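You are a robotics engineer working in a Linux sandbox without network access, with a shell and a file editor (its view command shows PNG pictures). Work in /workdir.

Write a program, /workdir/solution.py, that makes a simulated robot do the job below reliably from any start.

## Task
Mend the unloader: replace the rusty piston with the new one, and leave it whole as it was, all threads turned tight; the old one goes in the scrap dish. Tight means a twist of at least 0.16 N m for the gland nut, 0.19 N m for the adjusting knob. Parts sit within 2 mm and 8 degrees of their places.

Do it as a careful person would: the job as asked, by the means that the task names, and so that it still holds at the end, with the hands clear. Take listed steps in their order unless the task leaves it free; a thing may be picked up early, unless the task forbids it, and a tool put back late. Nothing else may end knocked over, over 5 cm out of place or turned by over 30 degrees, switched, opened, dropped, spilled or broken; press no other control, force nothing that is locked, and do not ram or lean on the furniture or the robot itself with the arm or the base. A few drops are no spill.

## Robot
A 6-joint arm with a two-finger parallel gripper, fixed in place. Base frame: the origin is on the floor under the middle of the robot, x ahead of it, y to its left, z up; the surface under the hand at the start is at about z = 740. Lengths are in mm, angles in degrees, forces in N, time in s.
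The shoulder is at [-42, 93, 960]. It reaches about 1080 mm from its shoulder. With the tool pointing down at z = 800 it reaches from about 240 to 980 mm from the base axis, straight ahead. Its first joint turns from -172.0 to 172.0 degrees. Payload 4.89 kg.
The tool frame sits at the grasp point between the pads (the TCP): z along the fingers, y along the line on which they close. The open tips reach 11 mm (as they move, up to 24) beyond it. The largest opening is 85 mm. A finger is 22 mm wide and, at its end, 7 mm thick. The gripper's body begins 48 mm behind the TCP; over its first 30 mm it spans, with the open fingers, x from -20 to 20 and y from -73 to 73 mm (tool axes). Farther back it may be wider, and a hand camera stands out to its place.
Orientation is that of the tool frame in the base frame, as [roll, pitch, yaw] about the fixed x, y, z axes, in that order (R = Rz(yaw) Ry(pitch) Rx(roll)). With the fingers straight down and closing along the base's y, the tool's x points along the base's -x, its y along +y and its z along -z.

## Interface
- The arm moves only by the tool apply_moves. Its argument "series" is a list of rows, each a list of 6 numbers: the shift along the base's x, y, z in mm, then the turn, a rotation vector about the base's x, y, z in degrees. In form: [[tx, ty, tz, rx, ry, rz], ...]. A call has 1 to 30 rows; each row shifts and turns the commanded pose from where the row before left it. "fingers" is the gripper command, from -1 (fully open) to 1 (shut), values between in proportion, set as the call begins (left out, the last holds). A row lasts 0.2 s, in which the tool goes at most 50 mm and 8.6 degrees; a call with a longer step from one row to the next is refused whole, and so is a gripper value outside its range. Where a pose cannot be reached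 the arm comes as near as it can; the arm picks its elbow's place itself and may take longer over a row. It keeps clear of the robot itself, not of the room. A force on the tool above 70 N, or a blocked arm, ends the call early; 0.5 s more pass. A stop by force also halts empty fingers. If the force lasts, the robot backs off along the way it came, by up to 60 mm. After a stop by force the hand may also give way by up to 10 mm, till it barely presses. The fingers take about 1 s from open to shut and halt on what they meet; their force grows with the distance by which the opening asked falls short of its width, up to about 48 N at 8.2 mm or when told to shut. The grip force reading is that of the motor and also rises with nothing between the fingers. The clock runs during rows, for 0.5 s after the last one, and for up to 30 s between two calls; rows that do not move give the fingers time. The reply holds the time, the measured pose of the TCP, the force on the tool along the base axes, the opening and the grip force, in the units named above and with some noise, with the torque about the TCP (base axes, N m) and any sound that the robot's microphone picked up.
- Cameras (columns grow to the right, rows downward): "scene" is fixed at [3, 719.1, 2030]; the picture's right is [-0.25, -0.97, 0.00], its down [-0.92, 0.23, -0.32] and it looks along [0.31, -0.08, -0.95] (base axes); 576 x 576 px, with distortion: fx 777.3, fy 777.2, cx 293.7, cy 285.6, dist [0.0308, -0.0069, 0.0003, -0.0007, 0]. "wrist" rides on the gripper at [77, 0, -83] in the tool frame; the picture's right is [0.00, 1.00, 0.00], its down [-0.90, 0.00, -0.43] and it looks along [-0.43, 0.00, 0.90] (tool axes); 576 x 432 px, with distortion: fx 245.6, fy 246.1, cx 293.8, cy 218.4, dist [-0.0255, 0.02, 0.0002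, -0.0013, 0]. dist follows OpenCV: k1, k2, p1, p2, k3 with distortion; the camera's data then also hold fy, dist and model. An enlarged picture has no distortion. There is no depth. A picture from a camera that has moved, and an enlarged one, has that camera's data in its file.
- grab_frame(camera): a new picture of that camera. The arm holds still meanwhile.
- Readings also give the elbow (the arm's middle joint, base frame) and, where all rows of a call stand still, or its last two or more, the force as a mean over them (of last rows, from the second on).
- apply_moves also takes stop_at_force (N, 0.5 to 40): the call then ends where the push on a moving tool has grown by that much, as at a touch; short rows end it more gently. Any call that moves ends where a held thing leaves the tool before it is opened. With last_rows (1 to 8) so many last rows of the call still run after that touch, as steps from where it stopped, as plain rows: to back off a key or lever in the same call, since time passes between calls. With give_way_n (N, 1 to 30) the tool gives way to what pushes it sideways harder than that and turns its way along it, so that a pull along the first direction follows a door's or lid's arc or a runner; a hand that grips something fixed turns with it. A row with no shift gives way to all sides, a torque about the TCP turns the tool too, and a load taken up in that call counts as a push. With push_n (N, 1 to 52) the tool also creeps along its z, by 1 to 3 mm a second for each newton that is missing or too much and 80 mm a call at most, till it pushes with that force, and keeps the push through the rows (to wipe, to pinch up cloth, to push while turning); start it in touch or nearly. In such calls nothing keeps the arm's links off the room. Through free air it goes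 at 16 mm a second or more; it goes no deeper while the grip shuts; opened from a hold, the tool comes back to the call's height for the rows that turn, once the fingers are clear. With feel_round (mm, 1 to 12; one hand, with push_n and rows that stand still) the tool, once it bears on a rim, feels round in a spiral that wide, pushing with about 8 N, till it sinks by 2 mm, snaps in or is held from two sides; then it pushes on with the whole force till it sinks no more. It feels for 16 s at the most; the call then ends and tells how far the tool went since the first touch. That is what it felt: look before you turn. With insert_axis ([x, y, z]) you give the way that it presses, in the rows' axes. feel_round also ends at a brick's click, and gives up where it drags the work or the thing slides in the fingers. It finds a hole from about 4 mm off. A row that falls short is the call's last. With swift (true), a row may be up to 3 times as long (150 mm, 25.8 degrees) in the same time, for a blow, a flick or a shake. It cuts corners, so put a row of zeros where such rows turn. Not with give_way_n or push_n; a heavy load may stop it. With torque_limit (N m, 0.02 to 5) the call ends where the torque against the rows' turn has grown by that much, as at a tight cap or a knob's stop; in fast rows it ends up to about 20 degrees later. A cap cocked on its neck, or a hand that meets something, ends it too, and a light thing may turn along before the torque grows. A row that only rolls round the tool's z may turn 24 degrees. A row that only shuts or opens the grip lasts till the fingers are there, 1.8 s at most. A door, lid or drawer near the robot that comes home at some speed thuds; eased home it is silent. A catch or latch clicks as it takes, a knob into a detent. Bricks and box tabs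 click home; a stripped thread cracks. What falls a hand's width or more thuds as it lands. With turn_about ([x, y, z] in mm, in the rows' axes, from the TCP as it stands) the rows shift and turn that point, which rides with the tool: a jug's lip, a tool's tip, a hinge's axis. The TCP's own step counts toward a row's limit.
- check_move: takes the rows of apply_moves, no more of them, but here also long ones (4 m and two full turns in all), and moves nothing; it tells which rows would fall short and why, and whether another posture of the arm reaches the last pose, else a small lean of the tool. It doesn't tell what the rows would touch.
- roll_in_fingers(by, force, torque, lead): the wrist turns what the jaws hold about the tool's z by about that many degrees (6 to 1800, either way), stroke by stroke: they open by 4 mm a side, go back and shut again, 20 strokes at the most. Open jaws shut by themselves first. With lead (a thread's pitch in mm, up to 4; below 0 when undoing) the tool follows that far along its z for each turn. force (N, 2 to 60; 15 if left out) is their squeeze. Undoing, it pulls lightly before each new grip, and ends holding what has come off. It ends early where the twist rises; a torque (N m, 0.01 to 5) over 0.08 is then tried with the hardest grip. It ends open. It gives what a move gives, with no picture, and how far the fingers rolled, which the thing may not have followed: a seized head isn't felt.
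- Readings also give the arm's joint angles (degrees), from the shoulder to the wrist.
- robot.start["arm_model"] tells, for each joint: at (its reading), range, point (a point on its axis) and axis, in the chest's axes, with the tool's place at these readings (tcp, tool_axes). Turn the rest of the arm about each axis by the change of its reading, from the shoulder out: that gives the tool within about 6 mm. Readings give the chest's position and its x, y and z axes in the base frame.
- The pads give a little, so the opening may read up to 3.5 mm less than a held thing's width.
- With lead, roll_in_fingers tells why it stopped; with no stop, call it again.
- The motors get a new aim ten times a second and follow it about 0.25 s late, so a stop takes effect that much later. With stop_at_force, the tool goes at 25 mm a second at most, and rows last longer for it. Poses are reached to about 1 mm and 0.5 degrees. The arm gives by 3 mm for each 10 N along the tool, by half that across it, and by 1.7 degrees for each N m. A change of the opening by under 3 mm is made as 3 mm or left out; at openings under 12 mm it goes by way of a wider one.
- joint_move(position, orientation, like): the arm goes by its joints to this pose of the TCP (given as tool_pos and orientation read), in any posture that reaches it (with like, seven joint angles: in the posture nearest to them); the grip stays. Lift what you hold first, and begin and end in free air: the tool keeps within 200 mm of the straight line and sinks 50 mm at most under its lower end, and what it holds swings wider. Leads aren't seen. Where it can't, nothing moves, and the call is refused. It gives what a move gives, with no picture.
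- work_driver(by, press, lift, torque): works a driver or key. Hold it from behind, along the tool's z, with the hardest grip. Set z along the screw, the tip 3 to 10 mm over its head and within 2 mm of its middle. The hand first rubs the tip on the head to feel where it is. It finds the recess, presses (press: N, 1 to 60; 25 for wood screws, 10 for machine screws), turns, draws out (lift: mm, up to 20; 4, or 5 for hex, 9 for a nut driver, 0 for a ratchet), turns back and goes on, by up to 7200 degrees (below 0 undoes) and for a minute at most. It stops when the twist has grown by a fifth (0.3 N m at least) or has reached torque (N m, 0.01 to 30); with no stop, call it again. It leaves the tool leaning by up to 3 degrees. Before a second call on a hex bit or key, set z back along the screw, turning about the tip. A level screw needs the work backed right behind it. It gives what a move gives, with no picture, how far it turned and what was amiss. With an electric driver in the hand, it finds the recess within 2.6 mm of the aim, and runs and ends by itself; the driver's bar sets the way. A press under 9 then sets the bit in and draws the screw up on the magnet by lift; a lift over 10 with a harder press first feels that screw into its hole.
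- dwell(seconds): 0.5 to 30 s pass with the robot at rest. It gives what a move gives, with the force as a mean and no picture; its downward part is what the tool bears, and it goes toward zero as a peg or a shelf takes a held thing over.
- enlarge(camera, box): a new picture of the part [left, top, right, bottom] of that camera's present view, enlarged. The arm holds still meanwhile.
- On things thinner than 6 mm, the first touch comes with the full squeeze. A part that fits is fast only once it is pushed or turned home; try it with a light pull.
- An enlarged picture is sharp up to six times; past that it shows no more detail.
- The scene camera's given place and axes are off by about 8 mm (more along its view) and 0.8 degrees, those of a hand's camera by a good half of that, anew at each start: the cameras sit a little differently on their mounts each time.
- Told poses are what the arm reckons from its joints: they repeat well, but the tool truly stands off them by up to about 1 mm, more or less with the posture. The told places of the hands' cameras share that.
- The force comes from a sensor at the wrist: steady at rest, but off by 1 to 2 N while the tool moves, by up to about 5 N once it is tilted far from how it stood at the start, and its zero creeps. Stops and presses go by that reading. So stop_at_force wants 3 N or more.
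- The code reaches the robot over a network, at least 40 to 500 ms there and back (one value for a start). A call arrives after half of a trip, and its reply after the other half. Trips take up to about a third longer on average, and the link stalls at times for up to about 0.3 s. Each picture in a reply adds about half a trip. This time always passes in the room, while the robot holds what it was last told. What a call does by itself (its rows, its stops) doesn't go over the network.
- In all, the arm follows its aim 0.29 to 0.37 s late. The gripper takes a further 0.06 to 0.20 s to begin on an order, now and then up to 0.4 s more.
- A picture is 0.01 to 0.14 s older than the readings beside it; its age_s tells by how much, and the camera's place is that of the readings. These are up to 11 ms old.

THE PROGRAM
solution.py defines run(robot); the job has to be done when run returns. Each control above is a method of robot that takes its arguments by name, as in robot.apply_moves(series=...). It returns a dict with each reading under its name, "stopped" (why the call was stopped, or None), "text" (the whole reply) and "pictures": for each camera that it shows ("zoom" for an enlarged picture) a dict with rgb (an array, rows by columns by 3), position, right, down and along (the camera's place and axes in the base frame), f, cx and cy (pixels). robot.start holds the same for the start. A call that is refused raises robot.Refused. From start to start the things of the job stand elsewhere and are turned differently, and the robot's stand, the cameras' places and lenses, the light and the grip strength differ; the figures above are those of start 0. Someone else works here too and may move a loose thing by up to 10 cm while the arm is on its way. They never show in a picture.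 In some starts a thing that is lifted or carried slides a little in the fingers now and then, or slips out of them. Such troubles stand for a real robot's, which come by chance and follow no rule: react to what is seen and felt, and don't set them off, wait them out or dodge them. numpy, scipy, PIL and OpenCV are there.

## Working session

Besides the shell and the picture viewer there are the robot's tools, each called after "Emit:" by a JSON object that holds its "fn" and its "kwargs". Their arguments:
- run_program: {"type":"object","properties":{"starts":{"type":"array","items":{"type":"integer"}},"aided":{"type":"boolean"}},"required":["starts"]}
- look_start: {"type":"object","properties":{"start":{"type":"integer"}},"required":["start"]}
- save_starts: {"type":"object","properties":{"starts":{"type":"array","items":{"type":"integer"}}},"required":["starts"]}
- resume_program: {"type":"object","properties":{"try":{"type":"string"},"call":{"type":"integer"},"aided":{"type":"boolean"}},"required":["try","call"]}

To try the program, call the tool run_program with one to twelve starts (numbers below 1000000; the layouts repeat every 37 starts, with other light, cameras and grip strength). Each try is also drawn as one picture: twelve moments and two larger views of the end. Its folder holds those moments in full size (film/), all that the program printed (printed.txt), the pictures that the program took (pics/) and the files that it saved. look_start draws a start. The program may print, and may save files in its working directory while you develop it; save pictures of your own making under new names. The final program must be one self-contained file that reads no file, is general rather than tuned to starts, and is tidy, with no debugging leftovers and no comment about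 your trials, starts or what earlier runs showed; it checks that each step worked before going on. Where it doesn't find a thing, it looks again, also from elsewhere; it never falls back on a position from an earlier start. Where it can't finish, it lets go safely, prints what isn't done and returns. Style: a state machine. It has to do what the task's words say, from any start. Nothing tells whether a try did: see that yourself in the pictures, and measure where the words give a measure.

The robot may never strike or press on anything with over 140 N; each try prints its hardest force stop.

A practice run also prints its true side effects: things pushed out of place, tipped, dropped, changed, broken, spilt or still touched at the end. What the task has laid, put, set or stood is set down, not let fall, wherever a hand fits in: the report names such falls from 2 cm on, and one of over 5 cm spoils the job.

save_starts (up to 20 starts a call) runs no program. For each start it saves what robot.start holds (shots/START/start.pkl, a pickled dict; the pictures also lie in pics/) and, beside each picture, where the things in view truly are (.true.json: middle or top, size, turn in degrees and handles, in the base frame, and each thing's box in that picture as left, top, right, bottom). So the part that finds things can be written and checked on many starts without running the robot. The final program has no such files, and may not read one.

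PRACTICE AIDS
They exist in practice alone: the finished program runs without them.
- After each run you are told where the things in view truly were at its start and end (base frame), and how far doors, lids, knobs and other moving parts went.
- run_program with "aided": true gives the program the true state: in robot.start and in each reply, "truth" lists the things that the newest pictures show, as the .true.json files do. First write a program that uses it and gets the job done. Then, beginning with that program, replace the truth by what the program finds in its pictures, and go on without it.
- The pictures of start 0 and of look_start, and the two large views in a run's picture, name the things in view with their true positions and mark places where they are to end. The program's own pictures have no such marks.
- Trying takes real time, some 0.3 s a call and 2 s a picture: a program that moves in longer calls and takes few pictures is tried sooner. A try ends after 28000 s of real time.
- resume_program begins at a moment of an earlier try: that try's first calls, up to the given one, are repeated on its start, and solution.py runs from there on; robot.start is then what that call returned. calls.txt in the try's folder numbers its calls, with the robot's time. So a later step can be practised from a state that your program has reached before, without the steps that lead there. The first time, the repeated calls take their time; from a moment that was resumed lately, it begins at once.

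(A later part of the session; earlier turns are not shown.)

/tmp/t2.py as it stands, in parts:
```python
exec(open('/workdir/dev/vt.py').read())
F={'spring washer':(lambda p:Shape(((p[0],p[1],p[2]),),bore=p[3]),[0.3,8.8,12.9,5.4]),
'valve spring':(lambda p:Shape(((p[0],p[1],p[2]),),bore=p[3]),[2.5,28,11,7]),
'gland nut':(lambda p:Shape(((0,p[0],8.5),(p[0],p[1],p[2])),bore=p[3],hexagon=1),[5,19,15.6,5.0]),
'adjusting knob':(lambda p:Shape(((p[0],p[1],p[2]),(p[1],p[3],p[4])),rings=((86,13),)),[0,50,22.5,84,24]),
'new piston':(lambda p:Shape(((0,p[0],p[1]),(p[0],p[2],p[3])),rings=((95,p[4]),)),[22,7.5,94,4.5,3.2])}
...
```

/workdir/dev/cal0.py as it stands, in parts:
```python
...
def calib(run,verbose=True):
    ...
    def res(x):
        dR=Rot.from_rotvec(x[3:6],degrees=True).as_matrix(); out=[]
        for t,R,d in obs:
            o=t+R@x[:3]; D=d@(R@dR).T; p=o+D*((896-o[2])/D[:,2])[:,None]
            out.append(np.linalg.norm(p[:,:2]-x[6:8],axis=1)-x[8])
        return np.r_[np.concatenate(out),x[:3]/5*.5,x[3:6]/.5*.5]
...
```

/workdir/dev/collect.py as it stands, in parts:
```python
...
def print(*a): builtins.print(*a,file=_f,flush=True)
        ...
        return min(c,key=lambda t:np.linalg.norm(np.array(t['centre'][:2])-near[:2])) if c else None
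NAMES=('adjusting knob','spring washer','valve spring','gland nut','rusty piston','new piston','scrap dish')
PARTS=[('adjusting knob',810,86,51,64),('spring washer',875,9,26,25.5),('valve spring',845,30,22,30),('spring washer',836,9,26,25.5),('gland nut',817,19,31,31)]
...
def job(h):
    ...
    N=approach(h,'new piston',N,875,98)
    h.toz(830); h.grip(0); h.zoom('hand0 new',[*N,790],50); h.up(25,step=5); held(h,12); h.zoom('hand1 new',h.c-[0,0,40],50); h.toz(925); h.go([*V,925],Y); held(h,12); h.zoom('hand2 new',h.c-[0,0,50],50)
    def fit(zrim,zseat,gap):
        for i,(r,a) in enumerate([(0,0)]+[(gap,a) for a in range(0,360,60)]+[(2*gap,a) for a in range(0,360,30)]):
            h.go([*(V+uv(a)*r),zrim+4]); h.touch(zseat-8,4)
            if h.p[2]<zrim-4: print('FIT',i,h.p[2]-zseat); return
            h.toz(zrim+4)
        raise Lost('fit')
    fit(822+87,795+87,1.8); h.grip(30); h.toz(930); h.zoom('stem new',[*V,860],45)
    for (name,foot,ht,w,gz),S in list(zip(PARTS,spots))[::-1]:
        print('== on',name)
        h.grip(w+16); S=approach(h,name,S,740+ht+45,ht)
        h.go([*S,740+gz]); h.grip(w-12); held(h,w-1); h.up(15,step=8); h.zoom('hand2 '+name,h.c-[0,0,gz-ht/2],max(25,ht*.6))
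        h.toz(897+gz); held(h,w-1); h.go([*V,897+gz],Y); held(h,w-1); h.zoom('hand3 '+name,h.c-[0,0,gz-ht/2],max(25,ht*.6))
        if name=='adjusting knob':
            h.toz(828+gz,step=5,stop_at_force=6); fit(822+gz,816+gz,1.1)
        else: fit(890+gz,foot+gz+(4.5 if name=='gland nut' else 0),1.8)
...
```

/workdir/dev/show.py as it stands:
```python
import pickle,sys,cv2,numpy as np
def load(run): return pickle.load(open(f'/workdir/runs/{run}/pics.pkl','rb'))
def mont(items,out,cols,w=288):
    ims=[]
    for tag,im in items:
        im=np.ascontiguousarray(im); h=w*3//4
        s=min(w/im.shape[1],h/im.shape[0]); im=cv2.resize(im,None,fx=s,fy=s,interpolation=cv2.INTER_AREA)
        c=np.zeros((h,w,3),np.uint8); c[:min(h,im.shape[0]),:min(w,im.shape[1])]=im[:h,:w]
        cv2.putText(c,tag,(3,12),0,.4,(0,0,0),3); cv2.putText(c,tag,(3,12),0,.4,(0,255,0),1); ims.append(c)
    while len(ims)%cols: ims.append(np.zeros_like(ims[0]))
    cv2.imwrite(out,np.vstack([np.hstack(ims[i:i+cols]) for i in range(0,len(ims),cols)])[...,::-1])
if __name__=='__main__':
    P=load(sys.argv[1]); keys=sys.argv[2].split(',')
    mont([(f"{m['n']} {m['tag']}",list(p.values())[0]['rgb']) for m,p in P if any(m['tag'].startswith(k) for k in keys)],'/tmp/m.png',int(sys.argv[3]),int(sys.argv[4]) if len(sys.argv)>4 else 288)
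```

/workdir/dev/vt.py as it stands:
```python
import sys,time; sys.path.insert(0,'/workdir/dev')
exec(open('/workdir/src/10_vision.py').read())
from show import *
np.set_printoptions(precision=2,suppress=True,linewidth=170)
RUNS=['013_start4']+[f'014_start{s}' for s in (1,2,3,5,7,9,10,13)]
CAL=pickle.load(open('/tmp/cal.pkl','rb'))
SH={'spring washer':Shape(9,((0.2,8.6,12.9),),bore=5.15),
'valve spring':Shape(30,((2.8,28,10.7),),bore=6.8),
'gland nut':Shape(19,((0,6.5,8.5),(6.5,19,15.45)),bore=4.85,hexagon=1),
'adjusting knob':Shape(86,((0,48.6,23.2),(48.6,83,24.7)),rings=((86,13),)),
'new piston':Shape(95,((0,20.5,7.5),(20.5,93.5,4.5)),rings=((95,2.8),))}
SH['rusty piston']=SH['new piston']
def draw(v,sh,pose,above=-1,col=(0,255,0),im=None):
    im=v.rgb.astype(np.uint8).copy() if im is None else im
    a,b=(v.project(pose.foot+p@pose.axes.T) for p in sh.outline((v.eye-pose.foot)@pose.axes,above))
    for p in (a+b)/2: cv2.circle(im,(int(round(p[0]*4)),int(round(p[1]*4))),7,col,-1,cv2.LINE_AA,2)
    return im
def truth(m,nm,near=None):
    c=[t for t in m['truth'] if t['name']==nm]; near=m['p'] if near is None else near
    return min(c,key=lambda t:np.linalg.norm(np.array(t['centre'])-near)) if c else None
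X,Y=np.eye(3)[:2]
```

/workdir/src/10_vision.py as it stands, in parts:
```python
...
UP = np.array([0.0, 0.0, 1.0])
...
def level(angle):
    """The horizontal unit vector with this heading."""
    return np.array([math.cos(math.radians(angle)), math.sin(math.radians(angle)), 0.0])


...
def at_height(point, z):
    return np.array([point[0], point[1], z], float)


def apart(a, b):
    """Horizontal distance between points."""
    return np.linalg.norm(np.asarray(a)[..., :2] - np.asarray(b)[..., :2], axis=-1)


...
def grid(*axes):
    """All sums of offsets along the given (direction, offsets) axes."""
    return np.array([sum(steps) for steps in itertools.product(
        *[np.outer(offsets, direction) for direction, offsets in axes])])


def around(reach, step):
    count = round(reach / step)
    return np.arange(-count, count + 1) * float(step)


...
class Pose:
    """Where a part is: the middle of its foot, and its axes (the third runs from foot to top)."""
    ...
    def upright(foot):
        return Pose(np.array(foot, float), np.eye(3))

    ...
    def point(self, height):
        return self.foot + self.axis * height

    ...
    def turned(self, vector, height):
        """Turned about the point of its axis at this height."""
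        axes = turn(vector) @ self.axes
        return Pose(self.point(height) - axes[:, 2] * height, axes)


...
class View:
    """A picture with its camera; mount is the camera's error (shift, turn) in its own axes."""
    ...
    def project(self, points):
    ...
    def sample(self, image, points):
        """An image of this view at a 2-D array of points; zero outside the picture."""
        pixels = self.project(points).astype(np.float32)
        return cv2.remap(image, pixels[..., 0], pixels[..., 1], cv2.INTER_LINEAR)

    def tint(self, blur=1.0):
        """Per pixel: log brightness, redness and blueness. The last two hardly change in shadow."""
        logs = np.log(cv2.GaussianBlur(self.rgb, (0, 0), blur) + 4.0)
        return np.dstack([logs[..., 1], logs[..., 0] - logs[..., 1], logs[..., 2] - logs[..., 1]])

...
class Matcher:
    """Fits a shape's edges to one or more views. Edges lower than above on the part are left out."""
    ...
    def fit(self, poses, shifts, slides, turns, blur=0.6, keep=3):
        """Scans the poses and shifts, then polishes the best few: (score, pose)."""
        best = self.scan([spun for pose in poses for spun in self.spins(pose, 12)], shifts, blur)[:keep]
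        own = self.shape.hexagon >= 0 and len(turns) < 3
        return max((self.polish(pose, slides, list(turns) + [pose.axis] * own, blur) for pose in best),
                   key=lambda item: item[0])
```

View /tmp/m.png

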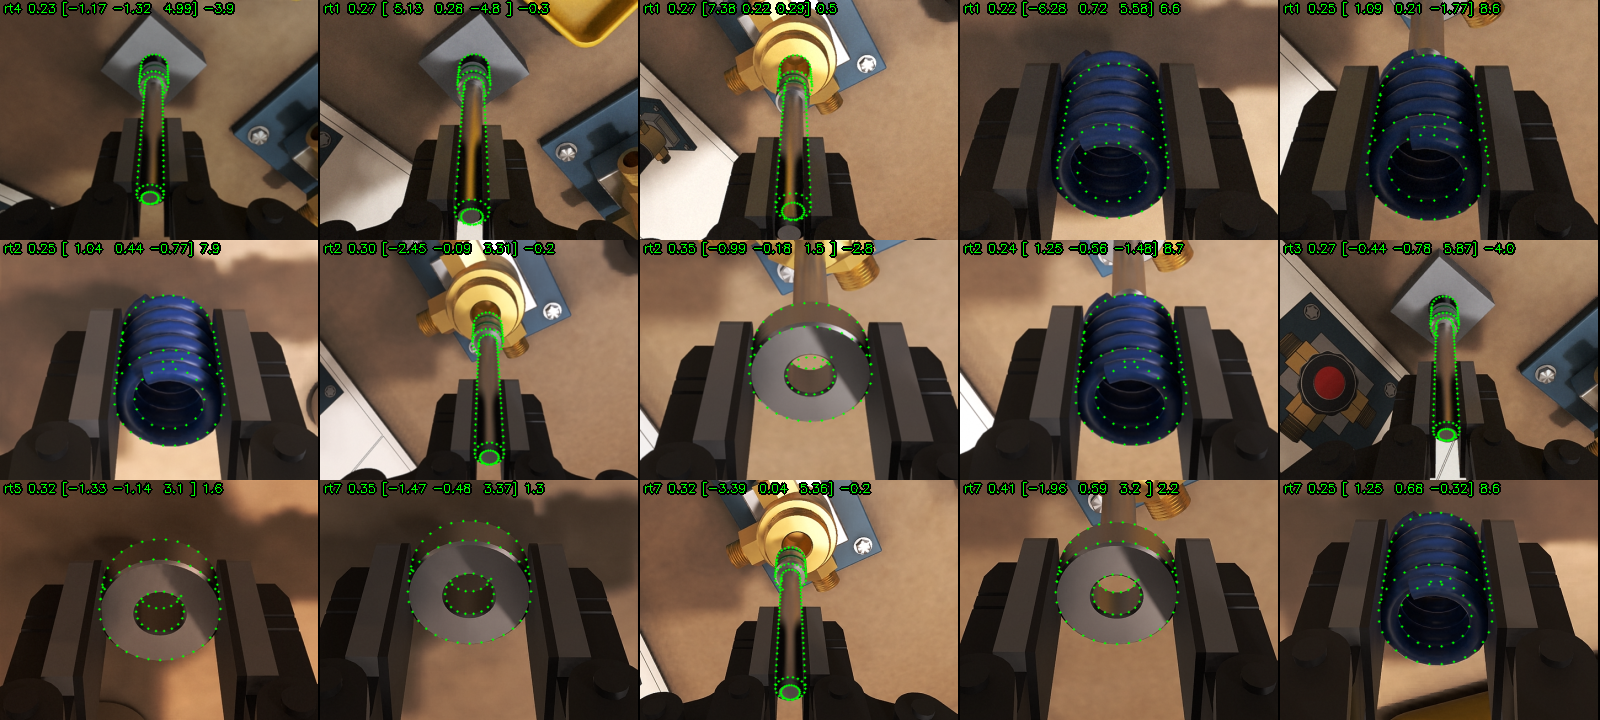

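```bash
cd /workdir && cat > /tmp/t4.py <<'E'
exec(open('/workdir/dev/vt.py').read())
GZ={'spring washer':25.5,'valve spring':30,'gland nut':31,'adjusting knob':64,'new piston':87}
it=[];res={k:[] for k in GZ}
for run in RUNS:
    for m,p in load(run):
        if 'zoom' in p and m['tag'][:5] in('hand1','hand2','hand3'):
            nm=m['tag'][6:].replace('new','new piston'); t=truth(m,nm); sh=SH[nm]; v=View(p['zoom'],CAL[run][:6])
            R=Rotation.from_euler('xyz',m['o'],degrees=True).as_matrix(); P=np.array(m['p']); x,y,z=R.T
            q0=Pose(P+z*GZ[nm],R@np.diag([1,-1,-1])); M=Matcher([v],sh)
            s1,q1=M.fit([q0],grid((z,np.arange(-4,24,.5))),[y,z],[])
            s,q=M.fit([q0.turned(y*a,sh.height/2) for a in around(24,4)],grid((x,around(6,1)),(z,np.arange(-4,24,1.))),[x,y,z],[y])
            dz=(q1.foot-q0.foot)@z; tz=(t['centre']-q0.point(sh.height/2))@z
            res[nm].append([s1,s-s1,dz,dz-tz])
            if abs(dz-tz)>3 or s-s1>.08: it.append((f"{run[-3:]} {s1:.2f} {s:.2f} dz {dz:.1f} true {tz:.1f}",draw(v,sh,q1)))
for k,r in res.items():
    r=np.array(r); print(k,len(r),'med',np.median(r,0),'min',r.min(0),'max',r.max(0))
print(len(it)); mont(it[:10],'/tmp/m.png',5,320)
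ST=[('gland nut',817,-1),('spring washer',836,-1),('valve spring',845,-1),('spring washer',875,-1),('new piston',795,40)]
tab={}
for run in RUNS:
    for m,p in load(run):
        if 'zoom' in p and m['tag'].startswith(('stack','stem','fitted')):
            v=View(p['zoom'],CAL[run][:6]); V=CAL[run][6:8]
            on=[(t['name'],t['centre'][2]) for t in m['truth'] if apart(t['centre'],V)<5]; top=max(on,key=lambda t:t[1]+SH[t[0]].height/2-(99 if 'pist' in t[0] else 0))
            row=[Matcher([v],SH[nm],ab).fit([Pose.upright([*V,z])],grid((X,around(1.5,.5)),(Y,around(1.5,.5))),[X,Y],[])[0] for nm,z,ab in ST]
            tab.setdefault((top[0],round(top[1]/5)*5),[]).append(row)
for k,r in tab.items(): print(k,len(r),np.min(r,0),np.max(r,0))
E
python3 /tmp/t4.py
```

```text
spring washer 46 med [0.33 0.04 1.05 1.2 ] min [ 0.21  0.01 -0.54 -1.04] max [0.4  0.18 3.34 2.94]
valve spring 25 med [0.18 0.04 0.57 0.86] min [ 0.14  0.   -0.81 -0.4 ] max [ 0.24  0.11 17.96  2.97]
gland nut 24 med [0.39 0.06 1.48 1.17] min [ 0.21  0.   -0.64 -1.64] max [0.44 0.26 4.41 3.9 ]
adjusting knob 21 med [0.21 0.09 1.02 0.52] min [ 0.1   0.01 -0.32 -1.22] max [0.29 0.22 2.44 1.68]
new piston 16 med [0.29 0.01 1.47 1.37] min [ 0.2  -0.02 -0.28 -0.59] max [0.37 0.06 4.04 2.35]
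31Traceback (most recent call last):
  File "/tmp/t4.py", line 24, in <module>
    on=[(t['name'],t['centre'][2]) for t in m['truth'] if apart(t['centre'],V)<5]; top=max(on,key=lambda t:t[1]+SH[t[0]].height/2-(99 if 'pist' in t[0] else 0))
                                                                ~^^^^^^^^^^
KeyError: 'centre'
```

View /tmp/m.png

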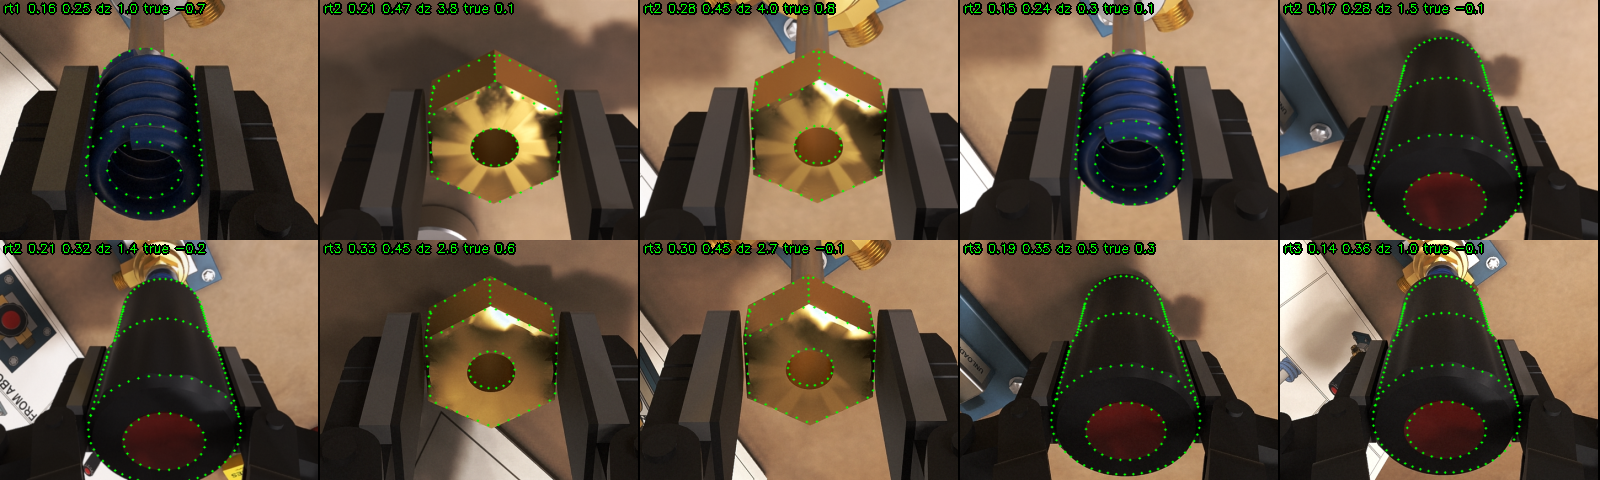

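```bash
cd /workdir && sed -i 's/(896-o\[2\])/(896.8-o[2])/' dev/cal0.py && python3 dev/cal0.py >/dev/null && sed -i "s/rings=((86,13),)),\[0,50,22.5,84,24\]/rings=((86.8,13),)),[0,50,22.5,84,24]/; s/Shape(((/Shape(30,((/g" /tmp/t2.py && python3 /tmp/t2.py; sed -i 's/rings=((86,13),)/rings=((86.8,13),)/' dev/vt.py;  python3 /tmp/t3.py;  sed -i "s/for t in m\['truth'\] if apart/for t in m['truth'] if 'centre' in t and apart/" /tmp/t4.py; python3 /tmp/t4.py
```

```text
spring washer 18 [-1.1   8.8  12.9   5.05] 0.55
valve spring 17 [ 3.3  27.75 10.75  6.75] 0.26
gland nut 16 [ 6.65 19.   15.5   4.85] 0.50
adjusting knob 15 [ 0.55 50.05 23.2  83.4  24.8 ] 0.33
new piston 16 [18.95  4.   94.9   4.5   4.6 ] 0.45
spring washer 46 med [ 0.38 -1.14 -0.3   1.15  1.5  -0.11  0.15] sd [0.03 0.66 0.64 0.69 0.97 0.28 0.01] min score 0.29
valve spring 25 med [ 0.24 -0.85 -0.09  0.96  0.86  0.04  0.16] sd [0.02 1.35 0.84 1.62 4.03 0.16 0.01] min score 0.18
gland nut 24 med [ 0.44  0.17 -0.26  0.13  0.31 -0.09  0.44] sd [0.02 0.49 0.69 0.6  0.28 0.21 0.02] min score 0.41
adjusting knob 21 med [ 0.27  0.69 -0.18 -0.67  0.66 -0.1   0.2 ] sd [0.03 0.73 0.64 0.6  0.43 0.28 0.02] min score 0.21
new piston 16 med [ 0.28 -0.79 -0.03  0.76 -0.51 -0.07  0.2 ] sd [0.04 2.76 0.82 3.19 3.02 0.31 0.03] min score 0.24
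14
spring washer 46 med [0.33 0.04 0.25 0.39] min [ 0.21 -0.05 -1.38 -1.87] max [0.4  0.18 2.54 2.16]
valve spring 25 med [ 0.18  0.03 -0.23  0.06] min [ 0.14 -0.   -1.61 -1.19] max [ 0.24  0.12 17.12  2.19]
gland nut 24 med [0.39 0.06 0.66 0.35] min [ 0.21  0.   -1.48 -2.47] max [0.44 0.26 3.58 3.08]
adjusting knob 21 med [0.2  0.08 1.11 0.62] min [ 0.11  0.01 -0.44 -1.34] max [0.27 0.16 2.38 2.13]
new piston 16 med [0.29 0.   0.78 0.57] min [ 0.2  -0.03 -1.08 -1.38] max [0.37 0.06 3.24 1.55]
30
('adjusting knob', 855) 15 [0.04 0.03 0.03 0.03 0.01] [0.08 0.08 0.1  0.07 0.05]
('spring washer', 880) 15 [0.17 0.14 0.09 0.33 0.19] [0.27 0.22 0.16 0.38 0.3 ]
('valve spring', 860) 17 [0.17 0.15 0.18 0.05 0.3 ] [0.26 0.2  0.27 0.11 0.38]
('spring washer', 840) 17 [0.15 0.3  0.05 0.04 0.38] [0.27 0.36 0.11 0.13 0.47]
('gland nut', 825) 16 [0.3  0.1  0.04 0.04 0.39] [0.42 0.21 0.11 0.11 0.51]
('rusty piston', 845) 8 [0.05 0.05 0.04 0.06 0.42] [0.13 0.11 0.09 0.12 0.49]
('new piston', 845) 8 [0.05 0.03 0.04 0.05 0.38] [0.12 0.09 0.08 0.1  0.45]
```

```bash
cd /workdir && cat > /tmp/t5.py <<'E'
exec(open('/workdir/dev/vt.py').read())
import matplotlib; matplotlib.use('Agg'); import matplotlib.pyplot as plt
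fig,ax=plt.subplots(3,3,figsize=(15,11)); ax=ax.ravel()
def sil(v,sh,q,lo=0):
    m=np.zeros(v.rgb.shape[:2],np.uint8); a=np.linspace(0,6.283,24)
    for l,h,r in sh.segments:
        if h<=lo+1: continue
        P=np.array([[r*.85*np.cos(t),r*.85*np.sin(t),z] for t in a for z in (max(l,lo),h)])
        cv2.fillConvexPoly(m,cv2.convexHull(v.project(q.foot+P@q.axes.T).astype(np.int32)),1)
    return m>0
col={'spring washer':'gray','valve spring':'b','gland nut':'orange','adjusting knob':'k','new piston':'c','rusty piston':'r'}
rng=np.random.default_rng(0)
for k,run in enumerate(RUNS):
    P=load(run); V=np.r_[CAL[run][6:8],740]
    m,p=[x for x in P if x[0]['tag']=='survey0'][0]; v=View(p['wrist'],CAL[run][:6]); T=v.tint()
    vy=truth(m,'adjusting knob')['yaw']; ex,ey=level(vy),level(vy+90)
    ring=np.array([[V+level(a)*r for a in range(0,360,4)] for r in range(90,200,5)]); s=v.sample(T,ring).reshape(-1,3); s=s[s[:,0]>3.5]; B=np.median(s,0)
    d=[t for t in m['truth'] if t['name']=='scrap dish']
    bp=[];dp=[]
    for m,p in P:
        if 'wrist' in p and m['tag'][:4] in('surv','dish') and m['tag']!='dish2':
            v=View(p['wrist'],CAL[run][:6]); T=v.tint()
            g=V+grid((ex,np.arange(-250,-90,8.)),(ey,np.arange(-220,0,8.)));
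            d=[t for t in m['truth'] if t['name']=='scrap dish']
            if d:
                g=g[apart(g,d[0]['centre'])>110]
                s=v.sample(T,(at_height(d[0]['centre'],755)+grid((level(d[0]['yaw']),around(60,6)),(level(d[0]['yaw']+90),around(36,6))))[None])[0]; dp+=list(s[s[:,0]>3]-B)
            s=v.sample(T,g[None])[0]; bp+=list(s[s[:,0]>3]-B)
        if 'zoom' in p and m['tag'].startswith(('parked','new0','stem')):
            nm={'new0':'new piston','stem':'rusty piston','stem new':'new piston'}.get(m['tag'],m['tag'][7:]); t=truth(m,nm); v=View(p['zoom'],CAL[run][:6]); sh=SH[nm]
            s=v.tint(2)[sil(v,sh,Pose.upright(np.array(t['centre'])-UP*sh.height/2),30 if 'pist' in nm else 0)]-B; s=s[rng.choice(len(s),120)]
            ax[k].scatter(s[:,1],s[:,2],s=5,c=col[nm])
            if nm=='adjusting knob': kb=np.percentile(s[:,0],[25,50,75])
    bp=np.array(bp);dp=np.array(dp)
    ax[k].scatter(dp[:,1],dp[:,2],s=2,c='y'); ax[k].scatter(bp[:,1],bp[:,2],s=2,c='g'); ax[k].set_title(f'{run} bench {B} knob {kb}',fontsize=9); ax[k].set_xlim(-1,1); ax[k].set_ylim(-1.6,1.4); ax[k].grid()
plt.tight_layout(); plt.savefig('/tmp/m.png',dpi=90)
E
python3 /tmp/t5.py
```

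```text
Traceback (most recent call last):
  File "/tmp/t5.py", line 2, in <module>
    import matplotlib; matplotlib.use('Agg'); import matplotlib.pyplot as plt
    ^^^^^^^^^^^^^^^^^
ModuleNotFoundError: No module named 'matplotlib'
```

View /tmp/m.png

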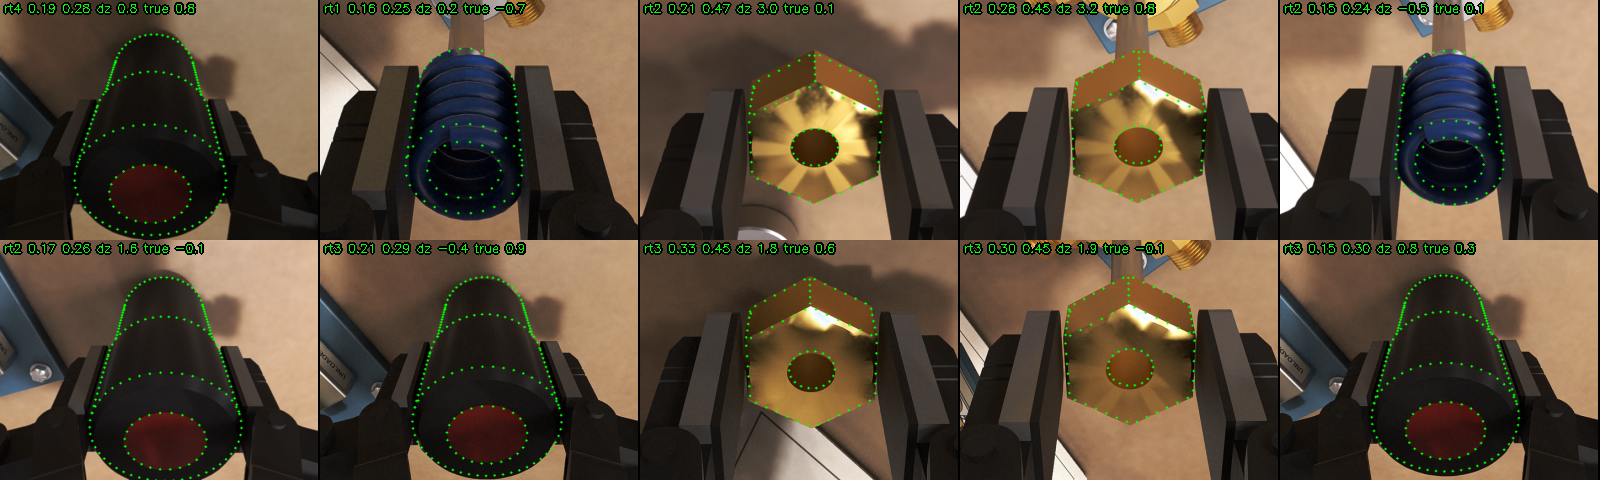

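```bash
cd /workdir && python3 - <<'E'
s=open('/tmp/t5.py').read()
s=s.replace("import matplotlib; matplotlib.use('Agg'); import matplotlib.pyplot as plt\nfig,ax=plt.subplots(3,3,figsize=(15,11)); ax=ax.ravel()\n",'''
CC={'gray':(130,130,130),'b':(0,0,255),'orange':(255,120,0),'k':(0,0,0),'c':(0,200,220),'r':(220,0,0),'y':(220,200,0),'g':(0,160,0)}
class A:
    def __init__(s):
        s.im=np.full((330,400,3),255,np.uint8)
        for t in np.arange(-2,2,.25): cv2.line(s.im,s.xy(t,-3),s.xy(t,3),(225,)*3 if t else (150,)*3); cv2.line(s.im,s.xy(-3,t),s.xy(3,t),(225,)*3 if t else (150,)*3)
    def xy(o,x,y): return (int(220+x*200),int(150-y*125))
    def scatter(o,x,y,s,c):
        for a,b in zip(x,y): cv2.circle(o.im,o.xy(a,b),1 if s>2 else 0,CC[c],-1)
ax=[A() for _ in range(9)]
''')
s=s[:s.index("ax[k].set_title")]+"print(run,B,kb)\ncv2.imwrite('/tmp/m.png',np.vstack([np.hstack([a.im for a in ax[i:i+3]]) for i in (0,3,6)])[...,::-1])\n"
open('/tmp/t5.py','w').write(s)
E
python3 /tmp/t5.py
```

```text
013_start4 [ 4.63  0.23 -0.31] [-1.16 -1.05 -0.97]
014_start1 [ 4.9   0.23 -0.26] [-1.32 -1.23 -1.13]
014_start2 [ 4.94  0.22 -0.23] [-1.03 -0.94 -0.84]
014_start3 [ 4.75  0.27 -0.28] [-1.2  -1.12 -1.03]
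014_start5 [ 4.87  0.37 -0.39] [-1.36 -1.25 -1.18]
014_start7 [ 4.82  0.29 -0.29] [-1.19 -1.1  -1.  ]
014_start9 [ 4.73  0.31 -0.33] [-1.06 -1.   -0.95]
014_start10 [ 4.92  0.3  -0.36] [-1.17 -1.05 -0.95]
014_start13 [ 4.82  0.28 -0.37] [-1.08 -0.99 -0.91]
```

View /tmp/m.png

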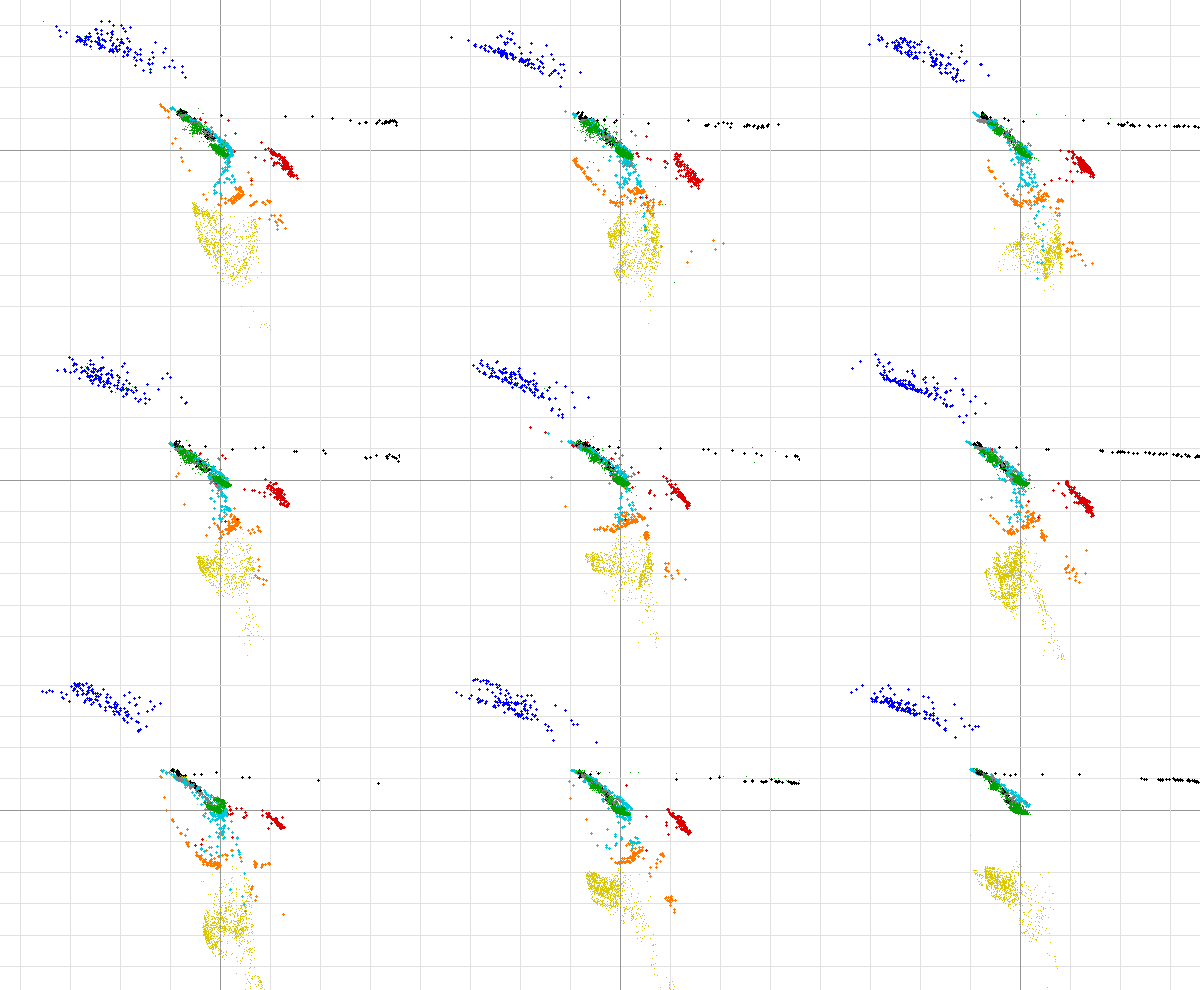

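```bash
cd /workdir && python3 - <<'E'
import pickle,json,glob,numpy as np
s=pickle.load(open('shots/0/start.pkl','rb')); print([k for k in s]); am=s['arm_model']; print(json.dumps(am)[:900])
for n in range(20):
    s=pickle.load(open(f'shots/{n}/start.pkl','rb')); T=json.load(open(glob.glob(f'shots/{n}/pics/*scene*.true.json')[0])); T=T if isinstance(T,list) else T.get('things',T)
    k=[t for t in T if t['name']=='adjusting knob']; l=[t for t in T if t['name']=='valve leaflet']
    print(n,s['chest position'],k[0]['centre'],s['tool_pos'],np.round(s['orientation']),end=' | ' if n%2==0 else '\n')
E
grep -h -m2 -i "fall short\|would" runs/013_start4/log.txt | cut -c1-700; ls runs/014_start1/pics | head -4; head -5 runs/014_start1/calls.txt | cut -c1-200
```

```text
['stopped', 'text', 'time', 'tool_pos', 'orientation', 'contact_force', 'torque', 'gripper_width', 'gripper_force', 'joint angles', 'elbow', 'chest position', 'chest axes', 'pictures', 'arm_model']
{"at": [47.59, 3.13, 0.0, 93.07, 96.17, 90.0, 47.5], "range": [[-170.0, 170.0], [-95.0, 112.0], [0.0, 0.0], [2.0, 164.0], [-66.0, 273.0], [-170.0, 170.0], [-175.0, 175.0]], "point": [[60.0, 0.0, 0.0], [-41.9, 93.1, 0.0], [-41.9, 93.1, 0.0], [70.5, 21.9, 424.4], [333.3, 309.6, 382.0], [239.6, 395.3, 382.0], [307.0, 469.1, 282.0]], "axis": [[0.0, 0.0, 1.0], [-0.7383, 0.6744, 0.0], [0.0, 0.0, 0.0], [-0.7383, 0.6744, 0.0], [0.7383, -0.6744, 0.0], [-0.6744, -0.7383, 0.0005], [-0.0003, -0.0004, -1.0]], "slides": [false, false, false, false, false, false, false], "tcp": [306.9, 469.0, 139.9], "tool_axes": [[-1.0, -0.0015, 0.0003], [-0.0015, 1.0, -0.0004], [-0.0003, -0.0004, -1.0]]}
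0 [-0.2, -0.0, 960.0] [455.0, 730.0, 853.0] [306.6, 469.0, 1099.7] [-180.    0. -180.] | 1 [0.1, 0.0, 960.2] [455.0, 680.0, 853.0] [423.0, 242.3, 1111.1] [180.   0. 180.]
2 [-0.0, -0.1, 960.2] [455.0, 730.0, 853.0] [391.3, 412.6, 1086.7] [180.   0. 180.] | 3 [-0.0, 0.0, 959.8] [680.0, -505.0, 853.0] [362.4, -246.0, 1096.5] [180.  -0. 180.]
4 [0.3, -0.1, 960.0] [730.0, -555.0, 853.0] [622.4, 46.3, 1034.6] [-180.    0. -180.] | 5 [0.1, -0.1, 960.0] [630.0, -555.0, 853.0] [257.4, -378.5, 1053.1] [180.   0. 180.]
6 [-0.1, 0.2, 960.2] [630.0, -505.0, 853.0] [250.0, -479.9, 1070.1] [ 180.    0. -180.] | 7 [-0.1, 0.1, 960.1] [455.0, 780.0, 853.0] [428.7, 242.1, 1075.3] [ 180.    0. -180.]
8 [0.1, -0.1, 960.1] [730.0, -505.0, 853.0] [559.4, -35.9, 1125.2] [180.   0. 180.] | 9 [-0.0, 0.0, 960.1] [548.0, 237.0, 853.0] [501.5, -221.8, 1125.0] [-180.    0. -180.]
10 [0.2, -0.2, 960.0] [730.0, -505.0, 853.0] [201.2, -477.6, 1022.7] [ 180.    0. -180.] | 11 [-0.0, 0.0, 959.8] [455.0, 780.0, 853.0] [521.3, 207.0, 1041.5] [-180.    0. -180.]
12 [-0.0, -0.1, 960.1] [680.0, -505.0, 853.0] [572.1, 50.5, 1050.2] [180.   0. 180.] | 13 [0.0, 0.1, 960.0] [680.0, -505.0, 853.0] [116.8, -602.8, 1078.4] [-180.    0.  180.]
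14 [-0.0, -0.0, 960.1] [730.0, -505.0, 853.0] [93.3, -439.0, 1081.6] [180.   0. 180.] | 15 [-0.2, 0.2, 959.9] [730.0, -555.0, 853.0] [451.3, -314.4, 1109.9] [ 180.    0. -180.]
16 [0.0, -0.1, 960.0] [455.0, 730.0, 853.0] [408.4, 462.2, 1021.7] [ 180.    0. -180.] | 17 [0.1, -0.1, 960.1] [680.0, -505.0, 853.0] [447.4, -107.4, 1023.4] [-180.    0. -180.]
18 [-0.0, 0.1, 960.1] [455.0, 680.0, 853.0] [-23.0, 539.3, 1077.0] [-180.    0.  180.] | 19 [0.1, -0.3, 959.9] [455.0, 730.0, 853.0] [294.5, 427.2, 1090.5] [-180.    0. -180.]
dict_keys(['stopped', 'text', 'would fall short', 'truth', 'pictures']) would fall short: row 2 (row 2: joint 3 at its end (1 is at the shoulder); short by 448.0 mm and 0.0 degrees; no clear posture reaches the last pose from here)
000_scene.json
000_scene.png
000_wrist.json
000_wrist.png
1 1.3 s apply_moves
2 4.6 s apply_moves
3 6.2 s apply_moves
4 6.5 s grab_frame
5 8.3 s apply_moves
```

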